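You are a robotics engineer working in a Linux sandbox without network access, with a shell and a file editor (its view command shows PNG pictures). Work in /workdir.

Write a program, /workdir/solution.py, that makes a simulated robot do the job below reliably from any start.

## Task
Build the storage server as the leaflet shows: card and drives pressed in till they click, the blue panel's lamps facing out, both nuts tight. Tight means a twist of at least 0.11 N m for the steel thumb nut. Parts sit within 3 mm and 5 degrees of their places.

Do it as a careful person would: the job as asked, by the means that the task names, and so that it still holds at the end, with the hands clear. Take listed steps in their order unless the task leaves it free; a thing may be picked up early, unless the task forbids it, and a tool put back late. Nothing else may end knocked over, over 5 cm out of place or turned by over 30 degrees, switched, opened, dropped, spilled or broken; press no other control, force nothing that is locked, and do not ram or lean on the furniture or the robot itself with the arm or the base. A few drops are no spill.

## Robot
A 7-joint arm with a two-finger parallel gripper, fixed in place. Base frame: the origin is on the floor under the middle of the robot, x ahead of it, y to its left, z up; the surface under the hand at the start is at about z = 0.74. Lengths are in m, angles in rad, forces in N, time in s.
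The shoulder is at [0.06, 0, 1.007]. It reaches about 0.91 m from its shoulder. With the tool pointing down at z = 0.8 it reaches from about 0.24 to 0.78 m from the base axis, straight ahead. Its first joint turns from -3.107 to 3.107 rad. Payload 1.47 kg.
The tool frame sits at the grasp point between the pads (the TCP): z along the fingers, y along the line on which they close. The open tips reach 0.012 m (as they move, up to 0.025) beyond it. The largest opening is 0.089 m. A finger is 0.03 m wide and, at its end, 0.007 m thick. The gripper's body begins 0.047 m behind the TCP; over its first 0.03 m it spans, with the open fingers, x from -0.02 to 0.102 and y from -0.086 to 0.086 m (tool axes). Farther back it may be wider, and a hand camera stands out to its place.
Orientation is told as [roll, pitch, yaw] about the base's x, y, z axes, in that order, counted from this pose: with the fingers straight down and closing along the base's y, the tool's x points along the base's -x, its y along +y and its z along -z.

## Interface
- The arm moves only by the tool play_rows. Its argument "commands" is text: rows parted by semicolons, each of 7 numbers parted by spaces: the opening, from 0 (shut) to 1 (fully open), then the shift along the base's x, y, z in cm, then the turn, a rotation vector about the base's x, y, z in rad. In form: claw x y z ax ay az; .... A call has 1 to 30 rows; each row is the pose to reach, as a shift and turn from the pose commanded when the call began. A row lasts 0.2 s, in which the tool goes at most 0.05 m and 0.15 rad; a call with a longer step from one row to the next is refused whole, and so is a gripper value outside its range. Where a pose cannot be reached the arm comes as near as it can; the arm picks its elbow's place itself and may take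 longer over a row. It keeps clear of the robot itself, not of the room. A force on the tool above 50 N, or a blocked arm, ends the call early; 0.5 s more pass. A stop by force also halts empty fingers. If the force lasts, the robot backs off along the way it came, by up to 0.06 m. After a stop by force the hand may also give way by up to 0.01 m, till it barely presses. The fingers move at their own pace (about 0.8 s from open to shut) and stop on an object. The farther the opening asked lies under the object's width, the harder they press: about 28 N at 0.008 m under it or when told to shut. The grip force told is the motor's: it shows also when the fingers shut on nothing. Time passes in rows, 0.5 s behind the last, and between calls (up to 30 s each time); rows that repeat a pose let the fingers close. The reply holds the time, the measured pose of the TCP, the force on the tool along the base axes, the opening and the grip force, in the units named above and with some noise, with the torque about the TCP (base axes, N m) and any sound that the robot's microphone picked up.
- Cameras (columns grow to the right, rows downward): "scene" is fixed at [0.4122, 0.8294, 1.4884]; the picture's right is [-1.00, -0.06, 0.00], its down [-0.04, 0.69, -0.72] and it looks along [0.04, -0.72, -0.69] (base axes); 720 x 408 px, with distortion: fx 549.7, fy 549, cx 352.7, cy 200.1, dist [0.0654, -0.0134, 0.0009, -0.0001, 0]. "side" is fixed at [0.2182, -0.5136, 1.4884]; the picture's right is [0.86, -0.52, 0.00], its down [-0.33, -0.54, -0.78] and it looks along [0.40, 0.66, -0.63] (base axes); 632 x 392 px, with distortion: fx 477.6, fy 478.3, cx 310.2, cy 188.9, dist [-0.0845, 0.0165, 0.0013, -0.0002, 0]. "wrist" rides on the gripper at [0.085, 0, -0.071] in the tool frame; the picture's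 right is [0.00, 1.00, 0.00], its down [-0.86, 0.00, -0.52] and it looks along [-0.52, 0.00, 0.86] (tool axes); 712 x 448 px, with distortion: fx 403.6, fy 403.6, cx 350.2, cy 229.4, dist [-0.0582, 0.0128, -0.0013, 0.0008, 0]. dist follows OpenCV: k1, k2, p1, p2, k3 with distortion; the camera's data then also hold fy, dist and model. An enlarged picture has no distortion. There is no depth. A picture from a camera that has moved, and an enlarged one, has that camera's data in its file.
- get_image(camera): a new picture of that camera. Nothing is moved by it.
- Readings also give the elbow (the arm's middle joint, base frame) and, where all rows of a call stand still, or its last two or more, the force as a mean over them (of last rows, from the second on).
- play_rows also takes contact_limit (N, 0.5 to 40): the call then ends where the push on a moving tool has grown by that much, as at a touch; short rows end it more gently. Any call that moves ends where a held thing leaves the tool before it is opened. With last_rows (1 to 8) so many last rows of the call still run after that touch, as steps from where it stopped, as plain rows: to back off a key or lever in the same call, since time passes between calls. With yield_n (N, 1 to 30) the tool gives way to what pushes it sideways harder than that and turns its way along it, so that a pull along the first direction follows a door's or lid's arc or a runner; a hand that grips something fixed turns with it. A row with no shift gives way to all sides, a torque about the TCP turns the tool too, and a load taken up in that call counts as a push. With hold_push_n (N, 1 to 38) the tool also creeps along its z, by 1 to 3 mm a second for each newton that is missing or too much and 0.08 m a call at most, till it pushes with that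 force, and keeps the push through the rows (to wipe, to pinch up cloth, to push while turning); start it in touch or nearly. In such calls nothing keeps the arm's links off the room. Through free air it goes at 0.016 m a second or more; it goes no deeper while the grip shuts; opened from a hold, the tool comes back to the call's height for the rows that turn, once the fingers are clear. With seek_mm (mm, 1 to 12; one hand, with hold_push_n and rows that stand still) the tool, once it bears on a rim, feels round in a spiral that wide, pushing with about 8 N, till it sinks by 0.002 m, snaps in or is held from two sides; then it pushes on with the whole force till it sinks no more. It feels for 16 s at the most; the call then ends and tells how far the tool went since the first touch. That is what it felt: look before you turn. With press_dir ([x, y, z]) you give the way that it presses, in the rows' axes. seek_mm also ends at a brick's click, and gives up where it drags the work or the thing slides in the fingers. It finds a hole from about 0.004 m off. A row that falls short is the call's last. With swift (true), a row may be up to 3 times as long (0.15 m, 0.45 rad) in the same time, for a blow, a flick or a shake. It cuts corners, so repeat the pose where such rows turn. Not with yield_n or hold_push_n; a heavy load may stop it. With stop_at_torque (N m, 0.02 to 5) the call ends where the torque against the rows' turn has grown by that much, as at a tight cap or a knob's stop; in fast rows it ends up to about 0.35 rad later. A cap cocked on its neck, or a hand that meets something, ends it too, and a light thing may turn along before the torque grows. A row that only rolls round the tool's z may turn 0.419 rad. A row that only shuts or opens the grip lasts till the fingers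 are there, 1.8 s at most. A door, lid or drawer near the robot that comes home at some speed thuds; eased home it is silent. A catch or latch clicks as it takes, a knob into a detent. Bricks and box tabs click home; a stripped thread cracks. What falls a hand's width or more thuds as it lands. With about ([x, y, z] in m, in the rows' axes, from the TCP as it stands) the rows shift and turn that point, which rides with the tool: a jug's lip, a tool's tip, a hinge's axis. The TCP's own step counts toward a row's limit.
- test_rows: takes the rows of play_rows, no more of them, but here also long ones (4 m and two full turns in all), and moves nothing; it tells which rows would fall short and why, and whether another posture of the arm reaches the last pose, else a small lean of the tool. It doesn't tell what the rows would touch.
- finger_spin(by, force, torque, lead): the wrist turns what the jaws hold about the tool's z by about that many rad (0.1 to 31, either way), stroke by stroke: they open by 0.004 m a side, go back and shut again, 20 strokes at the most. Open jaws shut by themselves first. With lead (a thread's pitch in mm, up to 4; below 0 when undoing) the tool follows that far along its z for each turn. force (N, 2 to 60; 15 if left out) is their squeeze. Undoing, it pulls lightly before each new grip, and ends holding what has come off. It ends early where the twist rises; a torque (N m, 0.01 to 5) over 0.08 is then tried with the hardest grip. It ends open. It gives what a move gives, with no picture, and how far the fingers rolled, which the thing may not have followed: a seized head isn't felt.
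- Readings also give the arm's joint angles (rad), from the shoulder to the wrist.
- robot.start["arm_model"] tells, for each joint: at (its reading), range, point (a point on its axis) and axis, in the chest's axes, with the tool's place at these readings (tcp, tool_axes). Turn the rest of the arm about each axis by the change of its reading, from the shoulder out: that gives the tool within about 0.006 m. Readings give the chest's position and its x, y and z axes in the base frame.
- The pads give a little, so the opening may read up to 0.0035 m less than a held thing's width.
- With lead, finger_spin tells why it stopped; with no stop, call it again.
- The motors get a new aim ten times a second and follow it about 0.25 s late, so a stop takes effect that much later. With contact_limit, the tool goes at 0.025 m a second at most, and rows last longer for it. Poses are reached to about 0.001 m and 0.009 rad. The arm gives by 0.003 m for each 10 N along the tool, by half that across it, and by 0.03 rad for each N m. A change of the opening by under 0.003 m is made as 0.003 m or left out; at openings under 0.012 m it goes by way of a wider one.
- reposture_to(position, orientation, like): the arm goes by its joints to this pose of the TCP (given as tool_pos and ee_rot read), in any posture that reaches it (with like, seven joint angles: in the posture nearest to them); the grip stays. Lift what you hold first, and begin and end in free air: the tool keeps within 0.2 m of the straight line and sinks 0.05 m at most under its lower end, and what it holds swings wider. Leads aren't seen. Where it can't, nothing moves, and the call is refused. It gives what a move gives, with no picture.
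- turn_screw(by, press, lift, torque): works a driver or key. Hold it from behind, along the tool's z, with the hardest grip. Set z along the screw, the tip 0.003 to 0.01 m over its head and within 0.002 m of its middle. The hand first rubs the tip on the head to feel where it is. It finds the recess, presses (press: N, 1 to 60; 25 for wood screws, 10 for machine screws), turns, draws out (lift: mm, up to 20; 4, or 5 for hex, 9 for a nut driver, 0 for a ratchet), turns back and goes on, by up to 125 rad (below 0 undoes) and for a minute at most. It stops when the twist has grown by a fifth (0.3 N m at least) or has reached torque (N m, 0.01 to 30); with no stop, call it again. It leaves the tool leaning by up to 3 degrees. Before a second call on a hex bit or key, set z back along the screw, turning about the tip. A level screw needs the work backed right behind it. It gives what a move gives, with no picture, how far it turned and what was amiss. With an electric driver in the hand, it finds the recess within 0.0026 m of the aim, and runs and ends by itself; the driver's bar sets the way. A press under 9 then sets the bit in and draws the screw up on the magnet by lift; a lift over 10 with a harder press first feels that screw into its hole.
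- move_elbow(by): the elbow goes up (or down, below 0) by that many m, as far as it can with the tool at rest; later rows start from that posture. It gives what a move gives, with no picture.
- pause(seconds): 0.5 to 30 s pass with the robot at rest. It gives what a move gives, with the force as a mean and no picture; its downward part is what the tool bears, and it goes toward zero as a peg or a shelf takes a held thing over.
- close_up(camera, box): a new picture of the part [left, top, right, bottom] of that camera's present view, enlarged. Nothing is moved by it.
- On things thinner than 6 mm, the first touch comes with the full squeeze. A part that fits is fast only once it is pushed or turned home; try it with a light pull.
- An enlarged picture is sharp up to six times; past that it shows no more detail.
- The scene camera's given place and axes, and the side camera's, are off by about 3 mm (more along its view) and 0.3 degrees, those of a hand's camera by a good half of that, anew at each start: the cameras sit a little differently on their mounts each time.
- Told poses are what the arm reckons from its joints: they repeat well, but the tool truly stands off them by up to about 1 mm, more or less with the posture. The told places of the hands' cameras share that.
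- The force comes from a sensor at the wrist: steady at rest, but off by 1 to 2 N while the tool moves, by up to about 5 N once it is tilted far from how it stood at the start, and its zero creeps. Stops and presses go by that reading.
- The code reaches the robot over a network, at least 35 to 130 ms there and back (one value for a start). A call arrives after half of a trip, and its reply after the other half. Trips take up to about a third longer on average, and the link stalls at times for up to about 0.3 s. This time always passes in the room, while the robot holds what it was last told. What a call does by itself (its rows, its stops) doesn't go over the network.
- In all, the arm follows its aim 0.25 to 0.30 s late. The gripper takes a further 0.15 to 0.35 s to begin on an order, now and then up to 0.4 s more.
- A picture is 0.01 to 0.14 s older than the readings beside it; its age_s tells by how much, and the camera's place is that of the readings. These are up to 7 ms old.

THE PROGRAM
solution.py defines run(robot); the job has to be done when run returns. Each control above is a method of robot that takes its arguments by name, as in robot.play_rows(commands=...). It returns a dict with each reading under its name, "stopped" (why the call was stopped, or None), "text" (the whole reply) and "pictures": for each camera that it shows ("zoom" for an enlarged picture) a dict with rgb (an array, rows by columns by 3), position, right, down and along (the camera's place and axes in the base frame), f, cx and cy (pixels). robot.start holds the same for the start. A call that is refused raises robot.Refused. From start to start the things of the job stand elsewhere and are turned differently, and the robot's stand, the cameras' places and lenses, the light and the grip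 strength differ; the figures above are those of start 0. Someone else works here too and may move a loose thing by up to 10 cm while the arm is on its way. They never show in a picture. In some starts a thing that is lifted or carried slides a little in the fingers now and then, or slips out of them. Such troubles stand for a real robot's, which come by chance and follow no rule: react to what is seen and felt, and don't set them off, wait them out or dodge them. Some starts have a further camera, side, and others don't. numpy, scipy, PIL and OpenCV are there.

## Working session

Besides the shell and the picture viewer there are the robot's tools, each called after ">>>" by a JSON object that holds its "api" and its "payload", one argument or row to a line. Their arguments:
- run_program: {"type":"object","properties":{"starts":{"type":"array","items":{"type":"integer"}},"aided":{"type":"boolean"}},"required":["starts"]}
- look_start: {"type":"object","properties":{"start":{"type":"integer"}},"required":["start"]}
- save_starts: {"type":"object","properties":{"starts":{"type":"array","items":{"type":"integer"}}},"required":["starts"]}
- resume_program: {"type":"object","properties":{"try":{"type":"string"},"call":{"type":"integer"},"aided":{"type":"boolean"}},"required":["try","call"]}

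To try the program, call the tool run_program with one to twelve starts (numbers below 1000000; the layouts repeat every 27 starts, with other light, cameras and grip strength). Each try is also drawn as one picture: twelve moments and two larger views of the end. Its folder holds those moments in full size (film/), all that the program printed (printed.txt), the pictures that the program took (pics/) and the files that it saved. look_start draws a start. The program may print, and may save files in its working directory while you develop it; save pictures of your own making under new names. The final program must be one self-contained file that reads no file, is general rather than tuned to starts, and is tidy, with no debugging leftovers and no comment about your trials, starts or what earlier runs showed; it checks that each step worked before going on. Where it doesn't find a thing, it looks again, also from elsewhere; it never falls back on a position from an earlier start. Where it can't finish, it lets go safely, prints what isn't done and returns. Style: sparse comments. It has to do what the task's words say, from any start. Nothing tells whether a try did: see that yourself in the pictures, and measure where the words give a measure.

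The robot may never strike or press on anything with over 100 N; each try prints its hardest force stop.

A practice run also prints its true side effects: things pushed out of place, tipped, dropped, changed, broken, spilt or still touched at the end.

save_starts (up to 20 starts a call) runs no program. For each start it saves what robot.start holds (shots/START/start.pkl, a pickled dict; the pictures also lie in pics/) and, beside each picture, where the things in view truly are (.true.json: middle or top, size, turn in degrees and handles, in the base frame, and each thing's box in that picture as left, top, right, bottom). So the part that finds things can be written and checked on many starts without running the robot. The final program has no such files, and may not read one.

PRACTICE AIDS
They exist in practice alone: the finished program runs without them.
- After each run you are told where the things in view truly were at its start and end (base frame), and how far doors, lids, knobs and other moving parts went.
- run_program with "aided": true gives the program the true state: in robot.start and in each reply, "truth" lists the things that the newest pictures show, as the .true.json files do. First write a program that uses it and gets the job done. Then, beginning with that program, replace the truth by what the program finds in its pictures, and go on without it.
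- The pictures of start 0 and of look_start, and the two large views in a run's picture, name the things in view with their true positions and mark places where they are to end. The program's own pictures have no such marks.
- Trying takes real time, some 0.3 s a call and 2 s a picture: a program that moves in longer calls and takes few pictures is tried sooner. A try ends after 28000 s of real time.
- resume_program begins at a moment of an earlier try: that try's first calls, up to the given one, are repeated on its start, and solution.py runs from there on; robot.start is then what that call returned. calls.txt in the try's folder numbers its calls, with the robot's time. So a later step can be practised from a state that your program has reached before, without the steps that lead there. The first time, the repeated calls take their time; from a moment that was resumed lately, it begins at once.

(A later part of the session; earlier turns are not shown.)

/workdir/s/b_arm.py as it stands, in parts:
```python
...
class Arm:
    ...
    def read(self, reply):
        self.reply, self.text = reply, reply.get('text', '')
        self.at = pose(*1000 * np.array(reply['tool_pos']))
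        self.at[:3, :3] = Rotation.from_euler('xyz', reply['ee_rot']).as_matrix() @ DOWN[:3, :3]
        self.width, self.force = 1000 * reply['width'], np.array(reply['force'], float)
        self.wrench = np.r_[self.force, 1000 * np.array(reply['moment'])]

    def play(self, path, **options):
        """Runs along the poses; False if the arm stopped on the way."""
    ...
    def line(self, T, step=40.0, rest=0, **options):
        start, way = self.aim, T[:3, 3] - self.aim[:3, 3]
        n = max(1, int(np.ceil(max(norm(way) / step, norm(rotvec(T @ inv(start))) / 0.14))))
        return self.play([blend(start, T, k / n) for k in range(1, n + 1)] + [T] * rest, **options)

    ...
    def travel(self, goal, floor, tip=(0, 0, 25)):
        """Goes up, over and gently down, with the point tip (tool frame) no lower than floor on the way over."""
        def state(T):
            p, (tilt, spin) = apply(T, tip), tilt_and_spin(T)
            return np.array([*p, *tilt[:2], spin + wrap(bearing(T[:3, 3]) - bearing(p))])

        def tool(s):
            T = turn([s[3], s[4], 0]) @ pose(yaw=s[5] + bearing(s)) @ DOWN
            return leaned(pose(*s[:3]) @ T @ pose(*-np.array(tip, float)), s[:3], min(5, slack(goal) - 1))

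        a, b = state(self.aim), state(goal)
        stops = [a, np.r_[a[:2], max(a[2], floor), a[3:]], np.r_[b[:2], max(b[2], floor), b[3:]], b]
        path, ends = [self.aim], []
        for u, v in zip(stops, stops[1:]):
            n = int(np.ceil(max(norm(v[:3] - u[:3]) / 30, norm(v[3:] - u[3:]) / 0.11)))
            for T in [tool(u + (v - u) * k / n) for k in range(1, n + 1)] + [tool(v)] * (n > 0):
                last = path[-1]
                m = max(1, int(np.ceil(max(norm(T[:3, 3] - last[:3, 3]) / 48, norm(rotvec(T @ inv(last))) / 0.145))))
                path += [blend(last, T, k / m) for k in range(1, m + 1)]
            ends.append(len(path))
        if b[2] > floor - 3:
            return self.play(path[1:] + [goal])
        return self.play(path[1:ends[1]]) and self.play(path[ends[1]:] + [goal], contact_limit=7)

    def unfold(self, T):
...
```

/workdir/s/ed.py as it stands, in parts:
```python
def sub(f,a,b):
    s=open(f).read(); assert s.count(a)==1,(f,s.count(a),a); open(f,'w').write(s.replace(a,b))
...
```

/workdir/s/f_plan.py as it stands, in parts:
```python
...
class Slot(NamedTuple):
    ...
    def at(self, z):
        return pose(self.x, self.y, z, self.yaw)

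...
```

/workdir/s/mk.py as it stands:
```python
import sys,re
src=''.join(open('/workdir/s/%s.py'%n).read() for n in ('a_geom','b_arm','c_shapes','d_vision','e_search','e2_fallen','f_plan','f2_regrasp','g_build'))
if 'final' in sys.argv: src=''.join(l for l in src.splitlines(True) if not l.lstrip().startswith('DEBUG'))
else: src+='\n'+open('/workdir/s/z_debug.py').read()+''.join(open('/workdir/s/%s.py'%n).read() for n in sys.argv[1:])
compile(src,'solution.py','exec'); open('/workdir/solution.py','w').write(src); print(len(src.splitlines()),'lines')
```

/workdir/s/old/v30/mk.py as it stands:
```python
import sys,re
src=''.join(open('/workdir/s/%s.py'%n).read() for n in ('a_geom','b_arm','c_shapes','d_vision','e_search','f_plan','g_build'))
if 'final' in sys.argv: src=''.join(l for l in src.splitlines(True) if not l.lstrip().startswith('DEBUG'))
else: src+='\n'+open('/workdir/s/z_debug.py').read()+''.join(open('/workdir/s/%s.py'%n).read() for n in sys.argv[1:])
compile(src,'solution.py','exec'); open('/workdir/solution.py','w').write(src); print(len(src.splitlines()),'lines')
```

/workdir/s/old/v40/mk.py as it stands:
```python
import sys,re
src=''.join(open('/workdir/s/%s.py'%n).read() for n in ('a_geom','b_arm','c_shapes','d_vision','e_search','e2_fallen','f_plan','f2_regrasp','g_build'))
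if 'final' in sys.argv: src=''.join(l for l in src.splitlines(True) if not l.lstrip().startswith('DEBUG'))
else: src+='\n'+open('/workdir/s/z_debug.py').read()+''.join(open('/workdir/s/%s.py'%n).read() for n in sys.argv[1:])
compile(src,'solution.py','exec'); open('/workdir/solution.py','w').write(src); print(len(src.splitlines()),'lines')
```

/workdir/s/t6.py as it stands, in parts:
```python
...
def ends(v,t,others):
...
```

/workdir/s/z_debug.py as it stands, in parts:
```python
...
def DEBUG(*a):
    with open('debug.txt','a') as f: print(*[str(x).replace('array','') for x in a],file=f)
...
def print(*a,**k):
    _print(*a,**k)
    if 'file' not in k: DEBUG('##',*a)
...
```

```bash
cd /workdir/s; sed -n 391,800p g_build.py; cat z_debug.py x_resume.py; cat resume.txt
```

```text
            least = min(self.placing(thing, grip)[0] for grip in upright(thing.kind))
            plans = [plan._replace(cost=plan.cost + self.placing(thing, plan.grip)[0] - least)
                     for plan in proper_grips(thing.kind, thing.T, things, self.floorplan)]
        if all(cost(plan) > good_enough for plan in plans):
            plans += turnovers(thing, things, self.floorplan, self.bench)
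        plans = [plan for plan in plans if plan.cost < 500]
        if not plans and not stands:
            raise Trouble('the %s cannot be taken up as it lies' % thing.kind)
        return min(plans, key=cost, default=None)

    def take_up(self, thing, plan):
        arm, T = self.arm, thing.T @ plan.grip
        arm.opening = opening_for(plan.width)
        arrived, zero = self.move(backed(T, 52)), arm.force
        if not (arrived and self.close_on(thing, plan.grip, plan.width, 45)):
            return False
        way = max((UP, unit(UP - T[:3, 2]), -T[:3, 2]), key=lambda way: round(min(
            [3] + [clearance(pose(*s * way) @ thing.T, thing.shape.boxes, self.things()) for s in (10, 20, 35, 50)])))
        self.held, start = thing, arm.aim
        for attempt in range(4):
            free = arm.line(pose(*40 * way) @ start, step=5, contact_limit=10)
            self.check_hold()
            DEBUG(' lift', free, (arm.force - zero).round(1))
            if free and zero[2] - arm.force[2] < 5:
                return True
            if attempt % 2:
                arm.line(start, step=5, contact_limit=25)
                if attempt > 1 or thing.T[2, 2] < 0.9:
                    break
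                # it may be wedged askew in a pair of guides
                way, start = UP, turned_about(start, thing.T[:3, 3], np.cross(thing.T[:3, 2], UP))
                arm.line(start, contact_limit=12)
        self.let_go()
        return False

    def set_down(self, goal):
        """Sets the held thing down at the goal or, where it can't get there, on what is below it."""
        arm, thing = self.arm, self.held
        arrived = self.move(raised(goal @ self.grip, 25))
        arm.line(raised(goal @ self.grip, -3) if arrived else raised(arm.aim, -350), step=4, contact_limit=3)
        self.check_hold()
        thing.T = goal if arrived else arm.at @ inv(self.grip)
        self.let_go()
        if not arrived:
            raise Astray(thing, 'could not be brought to a free spot')

    def persist(self, step, *args):
        """Does the step; after a part went astray in it, rights that and begins the step again."""
        for _ in range(5):
            try:
                return step(*args)
            except Astray as trouble:
                print(trouble)
                self.recover(trouble.thing)
        raise Trouble('parts keep going astray')

    # sliding the holders into reach

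    def fingertips(self, holder):
        """The highest points, in the holder's axes, at which the fingertips will have to stand upright."""
        if holder is not self.frame:
            return [apply(t.local, (0, 0, t.shape.size[2] + 3)) for t in holder.parts]
        return [apply(s.at(s.mouth + HOVER), (0, 0, SHAPES[s.kind].size[2] - GRIPS[s.kind][1]))
                for s in SLOTS[len(holder.parts):]]

    def plan_shifts(self):
        """For each holder: its slide, the loose things in the way, and the spots that it slides over."""
        plans, keep_off = {}, False
        for holder in sorted(self.holders(), key=lambda t: t is self.frame):
            tips = self.fingertips(holder)
            if tips:
                fixed = [t for t in self.holders() if t is not holder]
                shift, blockers = self.floorplan.shift(holder, tips, fixed, self.loose(), keep_off)
                plans[holder] = shift, blockers, self.floorplan.cover(holder, 4, shift)
                keep_off = keep_off | plans[holder][2]
        return plans, keep_off

    def in_reach(self, holder, margin=4):
        return all(slack(pose(*(p + 25 * UP)) @ DOWN) > margin for p in apply(holder.T, np.reshape(self.fingertips(holder), (-1, 3))))

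    def bring_into_reach(self, holder):
        for _ in range(8):
            if self.in_reach(holder):
                return
            p = holder.T[:3, 3]
            view = self.overhead(radius(p) - 130, bearing(p), 430)
            for thing in self.loose():
                if view.shows(view.project(thing.T[:3, 3])) and norm(thing.T[:2, 3] - p[:2]) < 260:
                    if not self.sight(thing, (0, 0, 0), view):
                        self.find_again(thing)
            plans, keep_off = self.plan_shifts()
            shift, blockers, _ = plans[holder]
            for thing in blockers:
                self.park(thing, keep_off)
            self.slide(holder, holder.T[:3, 3] + shift)
        raise Trouble('the %s stays out of reach' % holder.kind)

    def slide(self, holder, goal):
        """Slides a holder over the bench, by the nearest part in it or, the empty frame, by its drive bays."""
        arm = self.arm
        if holder.parts:
            handles = [t for t in holder.parts if t.kind == 'drive' or 'panel' in t.kind]
            if not handles:
                raise Trouble('the %s cannot be slid' % holder.kind)
            handle = min(handles, key=lambda t: radius(t.T[:3, 3]))
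            width, depth = GRIPS[handle.kind][0], 28
            grips = upright(handle.kind, depth)
        else:
            handle, width, depth = holder, 76.9, 21
            grips = [pose(0, -6, 52.4 - depth + fingertip(width), yaw) @ DOWN for yaw in (0, np.pi)]
        self.take_hold(handle, lambda: self.rated(handle, grips, width + 12), width, depth)
        start, shift = arm.at, (goal - holder.T[:3, 3]) * (1, 1, 0)
        if norm(shift) < 190:
            arm.line(pose(*shift * (1 + (4 if holder is self.frame else 1) / norm(shift))) @ arm.aim, step=4, contact_limit=28 if holder is self.frame else 12)
            DEBUG('slid', holder.kind, shift.round(), (arm.at - start)[:3, 3].round(1), arm.force)
            arm.relax()
        holder.T = pose(*(arm.at - start)[:2, 3]) @ holder.T
        arm.grip(min(89, width + 12))
        arm.line(raised(arm.aim, depth + 4), step=12)

    def slide_back(self, holder):
        """Leaves a rack that was pulled far near its old place again."""
        away = (holder.T[:3, 3] - self.origins[holder]) * (1, 1, 0)
        if 44 < norm(away) < 190:
            self.slide(holder, self.origins[holder] + away * 40 / norm(away))

    # fitting the parts

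    def next_part(self, slot):
        stock = [t for t in self.things() if t.kind == slot.kind and t.holder is not self.frame]
        if not stock:
            stock = [Thing(slot.kind, self.frame.T)]
            self.find_again(stock[0])
            self.roots.append(stock[0])
        return (max if slot.kind == 'side panel' else min)(stock, key=lambda t: radius(t.T[:3, 3]))

    def fetch(self, part, slot):
        if part.kind == 'nut':
            for _ in range(3):
                if abs(nut_grips(part, self.things(part))[0][1][2, 2]) > 0.999:
                    break
                self.park(part, False)
            self.pick(part, lambda: nut_grips(part, self.things(part), (0,)))
            there = self.frame.T @ slot.at(slot.mouth)
            self.grip = pose(yaw=bearing(there[:3, 3]) + np.pi - yaw_of(there @ self.grip)) @ self.grip
            return
        opening = GRIPS[part.kind][0] + 14
        self.pick(part, lambda: [(cost + self.placing(part, grip)[0], grip) for cost, grip in self.rated(part, upright(part.kind), opening)])

    def placing(self, part, grip):
        """How awkward it is to put the part into the next slot with the grip, and the grip in that slot's axes."""
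        slot = SLOTS[len(self.frame.parts)]
        there, opening = self.frame.T @ slot.at(slot.release), GRIPS[part.kind][0] + 6
        grips = [grip, pose(yaw=np.pi) @ grip][:1 + (part.kind in EITHER_WAY)]
        return min(((awkwardness(there @ grip, opening, self.things(part)), grip) for grip in grips), key=lambda option: option[0])

    def make_room(self):
        """Moves loose parts that the growing server would hem in."""
        for thing in self.loose():
            earlier = itertools.takewhile(lambda slot: slot.kind != thing.kind, SLOTS)
            server = [Thing(slot.kind, self.frame.T @ slot.at(slot.seat)) for slot in earlier] + self.holders()
            now, later = usual_grips(thing, self.things(thing))[0][0], usual_grips(thing, server)[0][0]
            DEBUG(thing.kind, thing.T[:2, 3].round(), 'now', round(now), 'later', round(later))
            if later > max(20, now + 3):
                self.park(thing, self.plan_shifts()[1])

    def sight_frame(self, slot):
        before = self.frame.T
        found = self.sight(self.frame, (slot.x, slot.y, slot.mouth))
        # the lid, which has some play, hides most of the frame
        if slot.kind == 'nut' and norm((self.frame.T - before)[:3] @ (slot.x, slot.y, 0, 1)) < 2.5:
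            self.frame.T = before
        return found

    def hover(self, slot):
        """Brings the held part over its slot, and measures the frame from there."""
        arm, frame, low = self.arm, self.frame, slot.mouth + HOVER
        for _ in range(4):
            T = frame.T @ slot.at(max(low, 155 if low < 120 else 139)) @ self.grip
            self.move(leaned(T, apply(T, inv(self.grip)[:3, 3]), 3))
            if slot.kind != 'lid' and not self.sight_frame(slot):
                self.find_again(frame)
                continue
            if low < 120:
                arm.line(frame.T @ slot.at(self.height()) @ self.grip)
                if not arm.line(frame.T @ slot.at(low) @ self.grip, step=5, rest=1, contact_limit=5):
                    arm.line(raised(arm.aim, 8), rest=1)
                self.check_hold()
                self.sight_frame(slot)
            return
        raise Trouble('the frame cannot be made out')

    def height(self):
        """Of the held part's underside, if it hasn't slid in the fingers."""
        return (self.arm.at @ inv(self.grip))[2, 3] - self.bench

    def enter(self, slot, T):
        """Eases the held part down through its mouth; where it sticks, returns the wrench on the tool."""
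        arm, zero, start = self.arm, self.arm.wrench, self.height()
        for _ in range(10):
            through = arm.line(raised(T, max(slot.mouth - 5, slot.release) - start), step=1, contact_limit=3)
            if through or self.height() < slot.mouth - 2.4:
                return None
            self.check_hold()
            arm.line(raised(arm.aim, -1.5), rest=2)
            if arm.wrench[2] - zero[2] > 2.5:
                break
        return arm.wrench - zero

    def remedy(self, slot, wrench):
        """The shift of the held part that the felt contact calls for."""
        axes = (self.arm.at @ inv(self.grip))[:3, :3]
        force = wrench[:3] @ axes
        moment = wrench[3:] @ axes + np.cross(self.grip[:3, 3], force)
        end = -moment[1] / max(force[2], 1) / SHAPES[slot.kind].size[0]
        DEBUG('   felt', round(self.height(), 1), force.round(1), 'end', round(end, 2), 'cam side', np.sign(self.grip[0, 0]))
        if norm(force[:2]) > 0.3 * force[2]:
            return 0.8 * force[:2] / norm(force[:2])
        return np.array([-1.1 * np.sign(end) * (abs(end) > 0.5 and slot.kind not in ('comb', 'lid')), 0])

    def lower(self, slot, nudge):
        """Lowers the held part into its slot; where it sticks at the mouth, returns the shift that may help."""
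        arm, start = self.arm, self.height()
        T = self.frame.T @ slot.at(start) @ pose(*nudge) @ self.grip
        T = arm.settle(T, inv(self.grip)[:3, 3]) @ T
        DEBUG('  settled', np.round(nudge, 1), (arm.at - T)[:3, 3].round(1), (1e3 * rotvec(arm.at @ inv(T))).round(), np.round(arm.reply['joint angles'], 2)[[2, 6]], round(slack(arm.at)))
        wrench = self.enter(slot, T)
        if slot.kind == 'card' and (arm.press(22) or self.height() < slot.seat + 1.5):
            return None
        if wrench is not None:
            return None if slot.kind == 'nut' and self.feel_for_stud() else self.remedy(slot, wrench)
        for _ in range(5):
            before = self.height()
            end = raised(T, slot.release - 3 * (slot.release == slot.seat) - start)
            if arm.line(end, step=2.5, contact_limit=5) or self.height() > before - 1.2:
                break
        self.check_hold()
        DEBUG('  lowered', slot.kind, round(self.height(), 1), 'release', slot.release)
        return None

    def feel_for_stud(self):
        arm = self.arm
        arm.play([arm.aim] * 3, hold_push_n=8, seek_mm=3)
        found = 'it sank' in arm.text
        self.check_hold()
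        arm.relax()
        DEBUG('  sought', found, round(self.height(), 1))
        return found

    def insert(self, slot):
        arm, tries, nudge, pattern = self.arm, [], np.zeros(2), itertools.cycle(NUDGES)
        for attempt in range(18):
            remedy = self.lower(slot, nudge)
            if remedy is None:
                return
            print('the', slot.kind, 'sticks; trying again')
            tries.append((arm.at[2, 3], nudge))
            # a part that meets the mouth early has slid down in the fingers
            self.grip = raised(self.grip, max(0, self.height() - slot.mouth))
            arm.line(raised(arm.aim, 13), step=7, rest=1)
            if attempt % 4 == 2 and slot.kind != 'lid':
                self.sight_frame(slot)
            deepest, there = min(tries, key=lambda entry: entry[0])
            if deepest < tries[-1][0] - 3:
                nudge, tries = there, []
            else:
                nudge = nudge + remedy if remedy.any() and attempt < 5 else next(pattern)
        raise Trouble('the %s does not go into its place' % slot.kind)

    def seat(self, slot):
        """Lets go of the part, feels how high it stands and presses it home."""
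        arm, grip = self.arm, self.grip
        self.let_go()
        top = self.bench + slot.seat + SHAPES[slot.kind].size[2]
        T = self.frame.T @ slot.at(slot.seat) @ pose(y=4 * (slot.kind == 'card')) @ grip
        proud = self.touch(T, top) - top
        DEBUG('  proud', round(proud, 1))
        if slot.kind == 'drive':
            clicked = arm.press(38)
            proud = arm.at[2, 3] - fingertip(0) - top
            DEBUG('  proud', round(proud, 1), clicked)
            proud = 0 if clicked else max(proud, 2)
        elif proud > 1.2:
            arm.press(14)
            proud = arm.at[2, 3] - fingertip(0) - top
            DEBUG('  proud', round(proud, 1))
        arm.line(raised(arm.aim, 15))
        return abs(proud) < 1.8

    def tighten(self, slot):
        arm, start = self.arm, self.arm.at[2, 3]
        self.held, tight = None, False
        for _ in range(7):
            arm.read(self.robot.finger_spin(by=25, lead=0.8, torque=0.18))
            DEBUG('  spin', round(start - arm.at[2, 3], 1), arm.text.split('\n')[-3:])
            tight = 'rose to the torque' in arm.text
            if tight or 'hold nothing' in arm.text:
                break
        arm.aim, arm.opening = arm.at, max(arm.width, 26)
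        arm.line(raised(arm.aim, 20), step=10)
        top = self.bench + slot.seat + SHAPES['nut'].size[2]
        proud = self.touch(arm.aim, top) - top
        DEBUG('  proud', round(proud, 1))
        arm.line(raised(arm.aim, 20))
        return tight and abs(proud) < 1.8

    def centre_comb(self):
        """The comb is free to slide along the drives; if it has, nips it back to its place."""
        arm, comb = self.arm, next(t for t in self.frame.parts if t.kind == 'comb')
        grip, place = min(self.rated(comb, upright('comb', 4), 70), key=lambda option: option[0])[1], comb.local
        for _ in range(4):
            arm.opening = 70
            self.move(raised(comb.T @ grip, 60))
            view = self.view()
            if not self.sight(self.frame, place[:3, 3], view):
                self.find_again(self.frame)
                continue
            match = fit(view, comb, self.things(), 22, 0)
            off, comb.local = (comb.local - place)[1, 3], place
            DEBUG('comb', round(match, 2), round(off, 1))
            if match > 0.25 and abs(off) < 1.7:
                return
            if arm.line(raised(comb.T @ grip, 2), step=5, contact_limit=6):
                arm.settle(comb.T @ grip)
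                arm.grip(0)
                arm.grip(28)
            arm.line(raised(arm.aim, 20))
        print('the comb may not be quite in its place')

    def install(self, slot):
        if slot.kind == 'lid':
            self.centre_comb()
        part = self.held or self.next_part(slot)
        if part.holder:
            if part.kind == 'card' or len(part.holder.parts) == 1:
                self.slide_back(part.holder)
            self.bring_into_reach(part.holder)
        if not self.held:
            self.fetch(part, slot)
        self.grip = self.placing(part, self.grip)[1]
        self.hover(slot)
        self.insert(slot)
        home = self.tighten(slot) if slot.kind == 'nut' else self.seat(slot)
        part.T = self.frame.T @ slot.at(slot.seat)
        if not home:
            raise Astray(part, 'is not fully home')
        part.fallen = False
        part.attach(self.frame, slot.at(slot.seat))

    def build(self):
        self.swing(pose(*polar(450, self.heading, self.arm.at[2, 3]), self.heading + np.pi) @ DOWN)
        self.survey()
        self.calibrate()
        self.persist(self.bring_into_reach, self.frame)
        self.persist(self.make_room)
        self.fit_all()

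    def fit_all(self):
        for slot in SLOTS[len(self.frame.parts):]:
            DEBUG_SAVE(self, slot)
            self.persist(self.install, slot)

    def withdraw(self):
        arm = self.arm
        if self.held:
            arm.line(raised(arm.aim, -200), step=5, contact_limit=4)
            self.let_go()
        p = polar(450, bearing(arm.aim[:3, 3]), self.bench + 330)
        self.move(pose(*p, bearing(p) + np.pi) @ DOWN)


def run(robot):
    builder = Builder(robot)
    try:
        builder.build()
        print('the server is built')
    except (Trouble, robot.Refused) as trouble:
        done = len(builder.frame.parts) if builder.frame else 0
        print('stopped:', trouble, '- not done:', ', '.join(slot.kind for slot in SLOTS[done:]) or 'the last step')
    builder.withdraw()
    DEBUG_END(builder)

np.set_printoptions(legacy='1.25',suppress=True,linewidth=250)
def DEBUG(*a):
    with open('debug.txt','a') as f: print(*[str(x).replace('array','') for x in a],file=f)
_print=print
def print(*a,**k):
    _print(*a,**k)
    if 'file' not in k: DEBUG('##',*a)
def DEBUG_TEXT(arm):
    L=[l[:140] for l in arm.text.split('\n') if l.split(':')[0] not in ('mean force','clock','tool_pos','ee_rot','force','moment','width','grasp_force','joint angles','elbow','chest position','chest axes','stops so far',"joints allow a turn about the tool's z of") and 'changed by as much' not in l and l.strip()]
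    if L: DEBUG('   !!',arm.reply['clock'],L,arm.at[:3,3].round(),'w',arm.width)
def DEBUG_END(b):
    print('END',len(b.frame.parts) if b.frame else 0,b.arm.reply['clock'])

def DEBUG_SAVE(b,slot):
    import pickle
    DEBUG('==',slot.kind,b.arm.reply['clock'])
    pack=lambda t:(t.kind,t.local,[pack(p) for p in t.parts],b.origins.get(t))
    pickle.dump(dict(roots=[pack(t) for t in b.roots],plan={k:(np.packbits(v),v.shape) if v.dtype==bool else v[0,0] if v.ndim==3 else v.astype(np.int16) for k,v in b.floorplan.__dict__.items()},bench=b.bench,mount=b.mount,heading=b.heading,aim=b.arm.aim,opening=b.arm.opening,clock=b.arm.reply['clock']),open('state%02d.pkl'%len(b.frame.parts),'wb'))

def DEBUG_WRENCH(b,nudge):
    w=np.r_[b.arm.force,1000*np.array(b.arm.reply['moment'])]
    if nudge is None: b.w0=w; return
    P=b.arm.at@inv(b.grip); R=P[:3,:3]; F=R.T@(w-b.w0)[:3]; M=R.T@(w-b.w0)[3:]+np.cross(b.grip[:3,3],F)
    if F[2]>2: DEBUG('   stop',round(b.height(),1),'nudge',nudge,'F',F.round(1),'at',(np.array([-M[1],M[0]])/F[2]).round(),'cam side',np.sign(b.grip[0,0]))


def restore(b):
    import pickle,glob
    run=open('/workdir/s/resume.txt').read().strip()
    S=min((pickle.load(open(f,'rb')) for f in glob.glob('/workdir/runs/%s/state*.pkl'%run)),key=lambda s:abs(s['clock']-b.arm.reply['clock']))
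    def unpack(p,holder=None):
        t=Thing(p[0],p[1],holder)
        for q in p[2]: unpack(q,t)
        if p[3] is not None: b.origins[t]=p[3]
        return t
    b.roots=[unpack(p) for p in S['roots']]; b.frame=next(t for t in b.roots if t.kind=='frame')
    b.bench,b.mount,b.heading,b.arm.aim,b.arm.opening=(S[k] for k in ('bench','mount','heading','aim','opening'))
    b.floorplan=Floorplan.__new__(Floorplan)
    for k,v in S['plan'].items(): setattr(b.floorplan,k,grid(v+560,560,2.5) if k=='xy' else v if k=='relief' else np.unpackbits(v[0])[:np.prod(v[1])].reshape(v[1])>0)
    print('resumed',S['clock'],b.arm.reply['clock'])
def build(b):
    restore(b); b.fit_all()
Builder.build=build
_init=Builder.__init__
def init(b,robot):
    robot.start.setdefault('pictures',{}).setdefault('scene',dict(position=[.4,.8,1.5],along=[0,-.7,-.7])); robot.start['pictures'].setdefault('wrist',robot.get_image(camera='wrist')['pictures']['wrist']); _init(b,robot)
Builder.__init__=init
045_start230
```

>>> {"api": "resume_program", "payload": {
  "try": "045_start230",
  "call": 564
}}

```text
start 230: the program ran to its end; ended at 1732 s after 62 calls; force stops 0; side effects: none; picture: runs/046_start230/film.png
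truly, at the start (base frame, m): server frame middle [0.664, 0.158, 0.807], turned -86.0 degrees; server fan middle [0.73, 0.405, 0.788], turned -88.0 degrees; dust screen middle [0.734, 0.311, 0.796], turned -88.0 degrees; drive comb middle [0.38, 0.239, 0.748], turned -81.0 degrees; front panel middle [0.64, -0.076, 0.803], turned -94.0 degrees; vented panel middle [0.677, -0.079, 0.803], turned -94.0 degrees; side panel middle [0.713, -0.082, 0.803], turned -94.0 degrees; side panel middle [0.75, -0.084, 0.803], turned -94.0 degrees; server lid middle [0.512, -0.088, 0.754], turned 179.0 degrees; hard drive middle [0.629, 0.42, 0.798], turned -88.0 degrees; hard drive middle [0.631, 0.376, 0.798], turned -88.0 degrees; hard drive middle [0.633, 0.332, 0.798], turned -88.0 degrees; hard drive middle [0.635, 0.288, 0.798], turned -88.0 degrees; controller card middle [0.538, 0.35, 0.777], turned -88.0 degrees; steel thumb nut middle [0.559, 0.057, 0.747], turned -85.0 degrees; steel thumb nut middle [0.916, -0.06, 0.747], turned 158.0 degrees
truly, at the end (base frame, m): server frame middle [0.633, 0.155, 0.807], turned -86.0 degrees; server fan middle [0.68, 0.158, 0.792], turned -86.0 degrees; dust screen middle [0.699, 0.159, 0.8], turned -86.0 degrees; drive comb middle [0.627, 0.153, 0.854], turned -86.0 degrees; front panel middle [0.555, 0.15, 0.807], turned -86.0 degrees; vented panel middle [0.711, 0.159, 0.807], turned -86.0 degrees; side panel middle [0.637, 0.095, 0.807], turned -176.0 degrees; side panel middle [0.63, 0.214, 0.807], turned -176.0 degrees; server lid middle [0.633, 0.155, 0.878], turned -86.0 degrees; hard drive middle [0.629, 0.118, 0.806], turned -86.0 degrees; hard drive middle [0.628, 0.142, 0.806], turned -86.0 degrees; hard drive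 middle [0.626, 0.166, 0.806], turned -86.0 degrees; hard drive middle [0.625, 0.19, 0.806], turned -86.0 degrees; controller card middle [0.57, 0.15, 0.784], turned -86.0 degrees; steel thumb nut middle [0.551, 0.209, 0.874], turned 5.0 degrees; steel thumb nut middle [0.715, 0.1, 0.874], turned -60.0 degrees
resumed 1445.9 1445.9
the nut could not be brought to a free spot
the server is built
END 15 1732.1
```

```bash
cd /workdir; cut -c1-330 runs/046_start230/debug.txt | head -60; cat runs/046_start230/calls.txt | sed -n 1,30p | cut -c1-250
```

```text
## resumed 1445.9 1445.9
== nut 1445.9
## move stopped [873. -44. 830.] [874. -44. 797.] [ 0.72 -0.19 -0.67] [-1.1 -0.2 -1.2] stopped in row 5: the force on the tool changed by as much as was asked; the commanded pose now lies on the row's line, as far along as the tool got [0.115, 1.037, -0.274, 1.276, -0.291, 0.037, 0.618]
  sight nut 0.5 [ 2.4 -5.2  0. ] [-0. -0.  0.]
  sight nut 0.48 [0.1 0.7 0. ] [ 0. -0.  0.]
 grip nut 17.6 28.0 [0.3 0.4 0.1] [ 2.  3. -3.] [ 0.3  0.3 -0.9] slack 11 [ 0.59 -0.53]
park nut [ 682. -193.]
## move stopped [ 677. -200.  822.] [ 677. -201.  794.] [ 0.37  0.65 -0.67] [ 0.4  0.6 -1.1] stopped in row 5: the force on the tool changed by as much as was asked; the commanded pose now lies on the row's line, as far along as the tool got [-1.26, 1.206, 1.084, 1.452, -0.173, 0.92, -1.548]
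## the nut could not be brought to a free spot
## swing [ 591. -154. 1029.] [ 671. -211.  826.]
fallen nut [ 682. -192.  738.] [(0.53, ([ 681., -193.,  738.])), (0.18, ([ 634., -354.,  745.])), (0.23, ([ 402., -472.,  742.]))]
confirm 0.46 [-0.07  0.01  1.  ] [ 680.3 -193.2  745.6]
  sight nut 0.37 [1.1 0.4 0. ] [-0. -0. -0.]
 grip nut 18.0 27.6 [ 0.1  0.2 -0.5] [ 2. -5. -2.] [-0.8  1.4 -0.2] slack 71 [-0.26  1.13]
  sight frame 0.27 [ 0.3 -0.1 -0.1] [4. 1. 0.]
  settled [0. 0.] [-0.3  0.1 -0. ] [-2.  2.  3.] [0.06 0.02] 37
  lowered nut 131.6 release 127.0
  spin 2.2 ['chest axes: [[1.0, 0.0, 0.0], [0.0, 1.0, 0.0], [0.0, 0.0, 1.0]]', 'fingers rolled: 18.675', 'strokes: 7']
  spin 4.6 ['chest axes: [[1.0, 0.0, 0.0], [0.0, 1.0, 0.0], [0.0, 0.0, 1.0]]', 'fingers rolled: 15.708', 'strokes: 6']
  spin 4.4 ['fingers rolled: 2.548', 'strokes: 3', 'stopped: the twist at the wrist rose to the torque asked for']
  proud 0.5
## the server is built
## END 15 1732.1
1 0.8 s play_rows
2 1.8 s play_rows
3 5.4 s reposture_to
4 7.7 s play_rows
5 7.8 s get_image
6 10.5 s play_rows
7 10.6 s get_image
8 13.8 s play_rows
9 13.8 s get_image
10 17.1 s play_rows
11 17.1 s get_image
12 19.8 s play_rows
13 19.8 s get_image
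14 53.0 s play_rows
15 53.0 s get_image
16 56.6 s play_rows
17 56.7 s get_image
18 60.9 s play_rows
19 61.0 s get_image
20 65.2 s play_rows
21 65.2 s get_image
22 69.4 s play_rows
23 69.5 s get_image
24 102.2 s play_rows
25 102.3 s get_image
26 106.2 s reposture_to
27 106.2 s get_image
28 109.4 s reposture_to
29 109.4 s get_image
30 112.6 s reposture_to
```

```bash
cd /workdir/s; cat ed.py; python3 - <<'E'
exec(open('ed.py').read())
sub(B,"""        return self.play(path[1:ends[1]]) and self.play(path[ends[1]:] + [goal], contact_limit=7)
""","""        if not self.play(path[1:ends[1]]):
            return False
        if self.play(path[ends[1]:] + [goal], contact_limit=7):
            return True
        DEBUG('## again', self.at[:3, 3].round(), goal[:3, 3].round(), self.force)
        # a tilted wrist can feel a touch where there is none
        return goal[2, 2] > -0.99 and 'on the row' in self.text and self.line(goal, contact_limit=7)
""")
E
python3 mk.py x_resume
```

```text
def sub(f,a,b):
    s=open(f).read(); assert s.count(a)==1,(f,s.count(a),a); open(f,'w').write(s.replace(a,b))
def cut(f,a,b,new):
    s=open(f).read(); i=s.index(a); j=s.index(b,i) if b else len(s); open(f,'w').write(s[:i]+new+s[j:])
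A,B,C,D,E,P,G=[n+'.py' for n in ('a_geom','b_arm','c_shapes','d_vision','e_search','f_plan','g_build')]
2143 lines
```

>>> {"api": "resume_program", "payload": {
  "try": "045_start230",
  "call": 564
}}

```text
start 230: the program ran to its end; ended at 1891 s after 110 calls; force stops 0; side effects: none; picture: runs/047_start230/film.png
truly, at the start (base frame, m): server frame middle [0.664, 0.158, 0.807], turned -86.0 degrees; server fan middle [0.73, 0.405, 0.788], turned -88.0 degrees; dust screen middle [0.734, 0.311, 0.796], turned -88.0 degrees; drive comb middle [0.38, 0.239, 0.748], turned -81.0 degrees; front panel middle [0.64, -0.076, 0.803], turned -94.0 degrees; vented panel middle [0.677, -0.079, 0.803], turned -94.0 degrees; side panel middle [0.713, -0.082, 0.803], turned -94.0 degrees; side panel middle [0.75, -0.084, 0.803], turned -94.0 degrees; server lid middle [0.512, -0.088, 0.754], turned 179.0 degrees; hard drive middle [0.629, 0.42, 0.798], turned -88.0 degrees; hard drive middle [0.631, 0.376, 0.798], turned -88.0 degrees; hard drive middle [0.633, 0.332, 0.798], turned -88.0 degrees; hard drive middle [0.635, 0.288, 0.798], turned -88.0 degrees; controller card middle [0.538, 0.35, 0.777], turned -88.0 degrees; steel thumb nut middle [0.559, 0.057, 0.747], turned -85.0 degrees; steel thumb nut middle [0.916, -0.06, 0.747], turned 158.0 degrees
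truly, at the end (base frame, m): server frame middle [0.633, 0.154, 0.807], turned -86.0 degrees; front panel middle [0.555, 0.15, 0.807], turned -86.0 degrees; side panel middle [0.636, 0.095, 0.807], turned -176.0 degrees; side panel middle [0.63, 0.214, 0.807], turned -176.0 degrees; server lid middle [0.632, 0.155, 0.878], turned -86.0 degrees; steel thumb nut middle [0.551, 0.209, 0.874], turned 5.0 degrees; steel thumb nut middle [0.714, 0.099, 0.874], turned -61.0 degrees; panel holder middle [0.694, -0.08, 0.754], turned -94.0 degrees; network card middle [0.477, -0.24, 0.778], turned -90.0 degrees; drive holder middle [0.603, 0.341, 0.752], turned -88.0 degrees; graphics card middle [0.53, -0.273, 0.783], turned -90.0 degrees
resumed 1445.9 1445.9
the nut could not be brought to a free spot
the server is built
END 15 1891.2
```

```bash
cd /workdir; cut -c1-330 runs/047_start230/debug.txt | head -60; grep -c "move stopped" runs/04[45]*/debug.txt | tr '\n' ' '; grep -h "move stopped" runs/04[45]*/debug.txt | cut -c1-150
```

```text
## resumed 1445.9 1445.9
== nut 1445.9
## again [874. -44. 830.] [874. -44. 797.] [-0.7 -0.2 -1.3]
## move stopped [873. -44. 829.] [874. -44. 797.] [ 0.72 -0.19 -0.67] [-3.3 -0.3 -0.6] stopped in row 1: the force on the tool changed by as much as was asked; the commanded pose now lies on the row's line, as far along as the tool got [0.119, 1.038, -0.278, 1.278, -0.29, 0.031, 0.621]
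  sight nut 0.48 [ 2.3 -4.8  0. ] [-0. -0.  0.]
  sight nut 0.46 [0.2 0.5 0. ] [ 0. -0.  0.]
 grip nut 17.6 27.7 [-0.2  0.6 -0. ] [-3.  2.  0.] [ 0.2  0.5 -0.9] slack 11 [ 0.58 -0.52]
park nut [ 682. -193.]
## again [ 677. -201.  826.] [ 677. -201.  794.] [ 0.5  0.6 -0.9]
## move stopped [ 678. -200.  812.] [ 677. -201.  794.] [ 0.37  0.64 -0.67] [ 0.5  0.7 -1. ] stopped in row 1: the force on the tool changed by as much as was asked; the commanded pose now lies on the row's line, as far along as the tool got [-1.257, 1.218, 1.07, 1.457, -0.166, 0.899, -1.566]
## the nut could not be brought to a free spot
## swing [ 590. -154. 1028.] [ 671. -211.  814.]
fallen nut [ 682. -192.  738.] [(0.36, ([ 713., -209.,  748.])), (0.21, ([ 398., -457.,  744.])), (0.17, ([809.,  94., 748.]))]
confirm 0.36 [-1.    0.08  0.04] [ 713.1 -200.5  748.1]
fallen nut [711.   5. 738.] [(0.21, ([711., 189., 758.])), (0.2, ([917., 100., 738.])), (0.17, ([807., 164., 747.]))]
fallen nut [ 594. -371.  738.] [(0.27, ([ 716., -195.,  746.])), (0.21, ([ 407., -482.,  748.])), (0.2, ([ 405., -557.,  747.]))]
roomiest 140.0
plan 49 18 tool [ 0.21 -0.41 -0.89] (([  0. ,   0. ,   1. , 739.8]), [[0.0, 0.87, -0.5], [479.46, -70.11, 764.91]])
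 grip nut 16.9 27.6 [0.1 0.2 0. ] [ 1. -3.  1.] [-0.8  0.5 -1. ] slack 118 [-0.11 -1.72]
 lift True [ 0.   0.1 -0.5]
fallen nut [479. -50. 738.] [(0.53, ([479., -51., 738.])), (0.0, ([562., 124., 750.])), (0.0, ([559., 193., 750.]))]
confirm 0.45 [ 0.03 -0.02  1.  ] [479.6 -50.8 746.4]
  sight nut 0.34 [-0.3  1.3 -0. ] [-0.  0. -0.]
 grip nut 17.6 27.9 [-0.6  0.1  0.1] [ 2. -0. -2.] [-0.3  1.3 -1.1] slack 298 [0.9  2.13]
  sight frame 0.26 [0.2 0.1 0.1] [4. 1. 1.]
  settled [0. 0.] [ 0.3 -0.3  0.1] [ 1. -5. -4.] [1.06 0.36] 41
  lowered nut 131.9 release 127.0
  spin 4.3 ['chest axes: [[1.0, 0.0, 0.0], [0.0, 1.0, 0.0], [0.0, 0.0, 1.0]]', 'fingers rolled: 18.326', 'strokes: 7']
  spin 6.5 ['chest axes: [[1.0, 0.0, 0.0], [0.0, 1.0, 0.0], [0.0, 0.0, 1.0]]', 'fingers rolled: 12.915', 'strokes: 7']
  spin 6.3 ['fingers rolled: 5.952', 'strokes: 4', 'stopped: the twist at the wrist rose to the torque asked for']
  proud 0.2
## the server is built
## END 15 1891.2
runs/044_start216/debug.txt:0 runs/044_start217/debug.txt:0 runs/044_start218/debug.txt:0 runs/044_start219/debug.txt:0 runs/044_start220/debug.txt:1 runs/044_start221/debug.txt:0 runs/044_start222/debug.txt:0 runs/044_start223/debug.txt:0 runs/044_start224/debug.txt:0 runs/044_start225/debug.txt:0 runs/044_start226/debug.txt:0 runs/044_start227/debug.txt:0 runs/045_start218/debug.txt:0 runs/045_start228/debug.txt:0 runs/045_start229/debug.txt:0 runs/045_start230/debug.txt:3 runs/045_start231/debug.txt:0 runs/045_start232/debug.txt:0 runs/045_start233/debug.txt:0 runs/045_start234/debug.txt:0 runs/045_start235/debug.txt:2 runs/045_start236/debug.txt:0 runs/045_start237/debug.txt:0 runs/045_start238/debug.txt:0 ## move stopped [ 460.  382. 1029.] [455. 391. 849.]
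## move stopped [ 552. -138.  809.] [ 551. -139.  796.]
## move stopped [873. -44. 830.] [874. -44. 797.]
## move stopped [ 677. -200.  829.] [ 677. -201.  794.]
## move stopped [294. 502. 923.] [294. 502. 814.]
## move stopped [ 294.  467. 1069.] [323. 516. 830.]
```

```bash
cd /workdir; ls runs/047_start230/pics | head -30; ls runs/047_start230/film; sed -n 564,590p runs/047_start230/calls.txt
```

```text
618_wrist.json
618_wrist.png
623_wrist.json
623_wrist.png
626_wrist.json
626_wrist.png
643_wrist.json
643_wrist.png
645_wrist.json
645_wrist.png
647_wrist.json
647_wrist.png
649_wrist.json
649_wrist.png
651_wrist.json
651_wrist.png
654_zoom.json
654_zoom.png
656_zoom.json
656_zoom.png
658_zoom.json
658_zoom.png
660_wrist.json
660_wrist.png
662_wrist.json
662_wrist.png
664_wrist.json
664_wrist.png
666_wrist.json
666_wrist.png
00_1445s.png
01_1445s.png
02_1535s.png
03_1535s.png
04_1618s.png
05_1618s.png
06_1704s.png
07_1704s.png
08_1842s.png
09_1842s.png
10_1891s.png
11_1891s.png
564 1445.9 s play_rows
565 1446.1 s get_image
566 1458.0 s play_rows
567 1463.0 s play_rows
568 1464.2 s play_rows
569 1465.0 s play_rows
570 1465.0 s get_image
571 1472.9 s play_rows
572 1479.2 s play_rows
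573 1479.2 s get_image
574 1480.2 s play_rows
575 1481.4 s play_rows
576 1482.3 s play_rows
577 1483.9 s play_rows
578 1485.0 s play_rows
579 1489.6 s play_rows
580 1495.2 s play_rows
581 1496.7 s play_rows
582 1497.5 s play_rows
583 1499.2 s play_rows
584 1500.7 s play_rows
585 1501.7 s play_rows
586 1503.0 s play_rows
587 1504.4 s play_rows
588 1507.1 s reposture_to
589 1510.9 s play_rows
590 1510.9 s get_image
```

View /workdir/runs/047_start230/film.png

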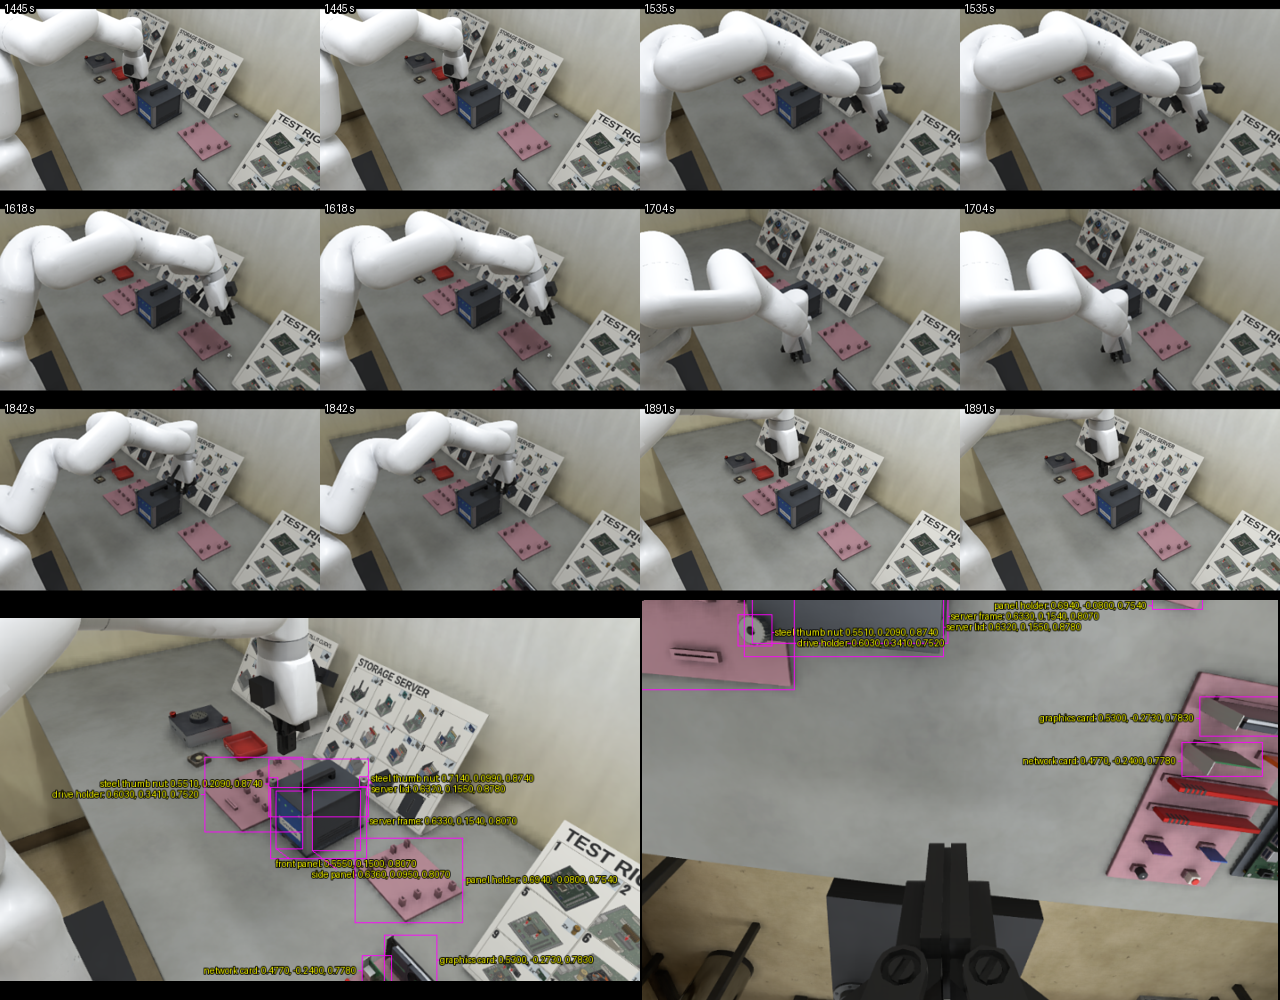

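```bash
cd /workdir; cat > solution.py <<'E'
import numpy as np, cv2
def run(robot):
    print(robot.start['text'])
    for c in ('scene','side','wrist'):
        try:
            p=robot.get_image(camera=c)['pictures'][c]
            cv2.imwrite('my_%s.png'%c,p['rgb'][...,::-1])
        except Exception as e: print(e)
    for k in range(6):
        r=robot.play_rows(commands='%f 0 0 -0.2 0 0 0'%(robot.start['width']/0.089 if robot.start['grasp_force']<5 else 0))
        print(r['tool_pos'],r['force'],r['moment'],r['joint angles'],r['stopped'])
E
```

```text
(no output)
```

>>> {"api": "resume_program", "payload": {
  "try": "047_start230",
  "call": 567
}}

```text
start 230: the program ran to its end; ended at 1468 s after 9 calls; force stops 0; side effects: server leaflet is still touched; picture: runs/048_start230/film.png
truly, at the start (base frame, m): server frame middle [0.664, 0.158, 0.807], turned -86.0 degrees; server fan middle [0.73, 0.405, 0.788], turned -88.0 degrees; dust screen middle [0.734, 0.311, 0.796], turned -88.0 degrees; drive comb middle [0.38, 0.239, 0.748], turned -81.0 degrees; front panel middle [0.64, -0.076, 0.803], turned -94.0 degrees; vented panel middle [0.677, -0.079, 0.803], turned -94.0 degrees; side panel middle [0.713, -0.082, 0.803], turned -94.0 degrees; side panel middle [0.75, -0.084, 0.803], turned -94.0 degrees; server lid middle [0.512, -0.088, 0.754], turned 179.0 degrees; hard drive middle [0.629, 0.42, 0.798], turned -88.0 degrees; hard drive middle [0.631, 0.376, 0.798], turned -88.0 degrees; hard drive middle [0.633, 0.332, 0.798], turned -88.0 degrees; hard drive middle [0.635, 0.288, 0.798], turned -88.0 degrees; controller card middle [0.538, 0.35, 0.777], turned -88.0 degrees; steel thumb nut middle [0.559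, 0.057, 0.747], turned -85.0 degrees; steel thumb nut middle [0.916, -0.06, 0.747], turned 158.0 degrees
truly, at the end (base frame, m): server frame middle [0.633, 0.154, 0.807], turned -86.0 degrees; front panel middle [0.555, 0.15, 0.807], turned -86.0 degrees; side panel middle [0.637, 0.095, 0.807], turned -176.0 degrees; side panel middle [0.63, 0.214, 0.807], turned -176.0 degrees; server lid middle [0.632, 0.155, 0.878], turned -86.0 degrees; steel thumb nut middle [0.551, 0.209, 0.874], turned 5.0 degrees; steel thumb nut middle [0.916, -0.06, 0.747], turned 158.0 degrees; panel holder middle [0.694, -0.08, 0.754], turned -94.0 degrees; server leaflet middle [0.899, 0.21, 0.873], turned -89.0 degrees; graphics card middle [0.53, -0.273, 0.783], turned -90.0 degrees; network card middle [0.477, -0.238, 0.778], turned -90.0 degrees
clock: 1463.0
tool_pos: [0.8734, -0.044, 0.8303]
ee_rot: [0.001, 0.839, 2.885]
force: [-0.7, -0.2, -1.3]
moment: [-0.05, -0.19, 0.0]
width: 0.032
grasp_force: 0.1
joint angles: [0.115, 1.035, -0.272, 1.274, -0.293, 0.04, 0.618]
elbow: [0.3381, 0.0181, 1.1133]
joints allow a turn about the tool's z of: [3.316, -4.189]
chest position: [-0.0001, -0.0, 1.0068]
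chest axes: [[1.0, 0.0, 0.0], [0.0, 1.0, 0.0], [0.0, 0.0, 1.0]]
stopped in row 5: the force on the tool changed by as much as was asked; the commanded pose now lies on the row's line, as far along as the tool got
[0.8734, -0.044, 0.8297] [-0.9, -0.2, -0.1] [-0.01, -0.19, 0.01] [0.115, 1.037, -0.272, 1.276, -0.291, 0.037, 0.62] None
[0.873, -0.0443, 0.8282] [-5.9, -0.7, 2.6] [0.1, -0.31, 0.23] [0.112, 1.038, -0.271, 1.276, -0.291, 0.033, 0.618] None
[0.8734, -0.0442, 0.828] [-6.3, -1.5, 4.3] [0.2, -0.32, 0.25] [0.106, 1.04, -0.264, 1.276, -0.293, 0.023, 0.613] None
[0.8727, -0.0448, 0.8266] [-7.9, -1.5, 5.0] [0.26, -0.33, 0.32] [0.106, 1.042, -0.265, 1.279, -0.291, 0.021, 0.614] None
[0.8729, -0.0448, 0.8264] [-8.0, -1.7, 6.7] [0.32, -0.3, 0.32] [0.103, 1.042, -0.26, 1.279, -0.293, 0.014, 0.613] None
[0.8731, -0.0446, 0.8263] [-9.5, -2.1, 8.5] [0.41, -0.34, 0.39] [0.099, 1.044, -0.257, 1.279, -0.293, 0.009, 0.611] None
```

>>> {"api": "resume_program", "payload": {
  "try": "047_start230",
  "call": 580
}}

```text
start 230: the program ran to its end; ended at 1500 s after 9 calls; force stops 0; side effects: server nut1 is still touched; picture: runs/049_start230/film.png
truly, at the start (base frame, m): server frame middle [0.664, 0.158, 0.807], turned -86.0 degrees; server fan middle [0.73, 0.405, 0.788], turned -88.0 degrees; dust screen middle [0.734, 0.311, 0.796], turned -88.0 degrees; drive comb middle [0.38, 0.239, 0.748], turned -81.0 degrees; front panel middle [0.64, -0.076, 0.803], turned -94.0 degrees; vented panel middle [0.677, -0.079, 0.803], turned -94.0 degrees; side panel middle [0.713, -0.082, 0.803], turned -94.0 degrees; side panel middle [0.75, -0.084, 0.803], turned -94.0 degrees; server lid middle [0.512, -0.088, 0.754], turned 179.0 degrees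; hard drive middle [0.629, 0.42, 0.798], turned -88.0 degrees; hard drive middle [0.631, 0.376, 0.798], turned -88.0 degrees; hard drive middle [0.633, 0.332, 0.798], turned -88.0 degrees; hard drive middle [0.635, 0.288, 0.798], turned -88.0 degrees; controller card middle [0.538, 0.35, 0.777], turned -88.0 degrees; steel thumb nut middle [0.559, 0.057, 0.747], turned -85.0 degrees; steel thumb nut middle [0.916, -0.06, 0.747], turned 158.0 degrees
truly, at the end (base frame, m): server frame middle [0.633, 0.154, 0.807], turned -86.0 degrees; front panel middle [0.555, 0.15, 0.807], turned -86.0 degrees; side panel middle [0.637, 0.095, 0.807], turned -176.0 degrees; side panel middle [0.63, 0.214, 0.807], turned -176.0 degrees; server lid middle [0.632, 0.155, 0.878], turned -86.0 degrees; steel thumb nut middle [0.551, 0.209, 0.874], turned 5.0 degrees; steel thumb nut middle [0.682, -0.193, 0.791], turned -157.0 degrees; panel holder middle [0.694, -0.08, 0.754], turned -94.0 degrees; graphics card middle [0.53, -0.273, 0.783], turned -90.0 degrees; network card middle [0.477, -0.238, 0.778], turned -90.0 degrees; flash drive middle [0.482, -0.32, 0.788], turned -90.0 degrees; memory module middle [0.437, -0.273, 0.765], turned -180.0 degrees; card holder middle [0.415, -0.273, 0.748], turned -90.0 degrees; test rig leaflet middle [0.722, -0.49, 0.873], turned -91.0 degrees; memory module middle [0.395, -0.273, 0.765], turned -180.0 degrees; code display middle [0.343, -0.23, 0.765], turned -90.0 degrees
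clock: 1495.2
tool_pos: [0.6768, -0.2007, 0.8256]
ee_rot: [0.005, 0.843, -2.093]
force: [0.5, 0.6, -0.9]
moment: [0.0, -0.05, -0.06]
width: 0.0176
grasp_force: 28.3
joint angles: [-1.265, 1.197, 1.084, 1.461, -0.161, 0.915, -1.553]
elbow: [0.1891, -0.2549, 1.0913]
joints allow a turn about the tool's z of: [5.061, -1.745]
chest position: [-0.0001, -0.0, 1.0068]
chest axes: [[1.0, 0.0, 0.0], [0.0, 1.0, 0.0], [0.0, 0.0, 1.0]]
stopped in row 5: the force on the tool changed by as much as was asked; the commanded pose now lies on the row's line, as far along as the tool got
[0.6769, -0.2005, 0.8232] [0.5, 0.6, -0.9] [0.0, -0.06, -0.06] [-1.265, 1.201, 1.082, 1.463, -0.162, 0.911, -1.555] None
[0.6768, -0.2007, 0.8223] [0.4, 0.6, -0.8] [0.0, -0.06, -0.07] [-1.265, 1.203, 1.08, 1.461, -0.162, 0.909, -1.557] None
[0.6771, -0.2006, 0.8199] [0.6, 0.6, -0.8] [0.0, -0.03, -0.04] [-1.264, 1.206, 1.079, 1.461, -0.164, 0.906, -1.559] None
[0.6767, -0.2004, 0.8172] [-0.1, 1.4, 0.2] [-0.11, -0.08, -0.08] [-1.264, 1.208, 1.077, 1.463, -0.166, 0.902, -1.56] None
[0.6768, -0.2005, 0.8161] [0.5, 0.9, -0.7] [-0.03, -0.05, -0.06] [-1.262, 1.21, 1.075, 1.463, -0.166, 0.901, -1.562] None
[0.6768, -0.2005, 0.8133] [0.3, 1.1, -0.3] [-0.07, -0.05, -0.08] [-1.26, 1.215, 1.072, 1.463, -0.166, 0.897, -1.564] None
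```

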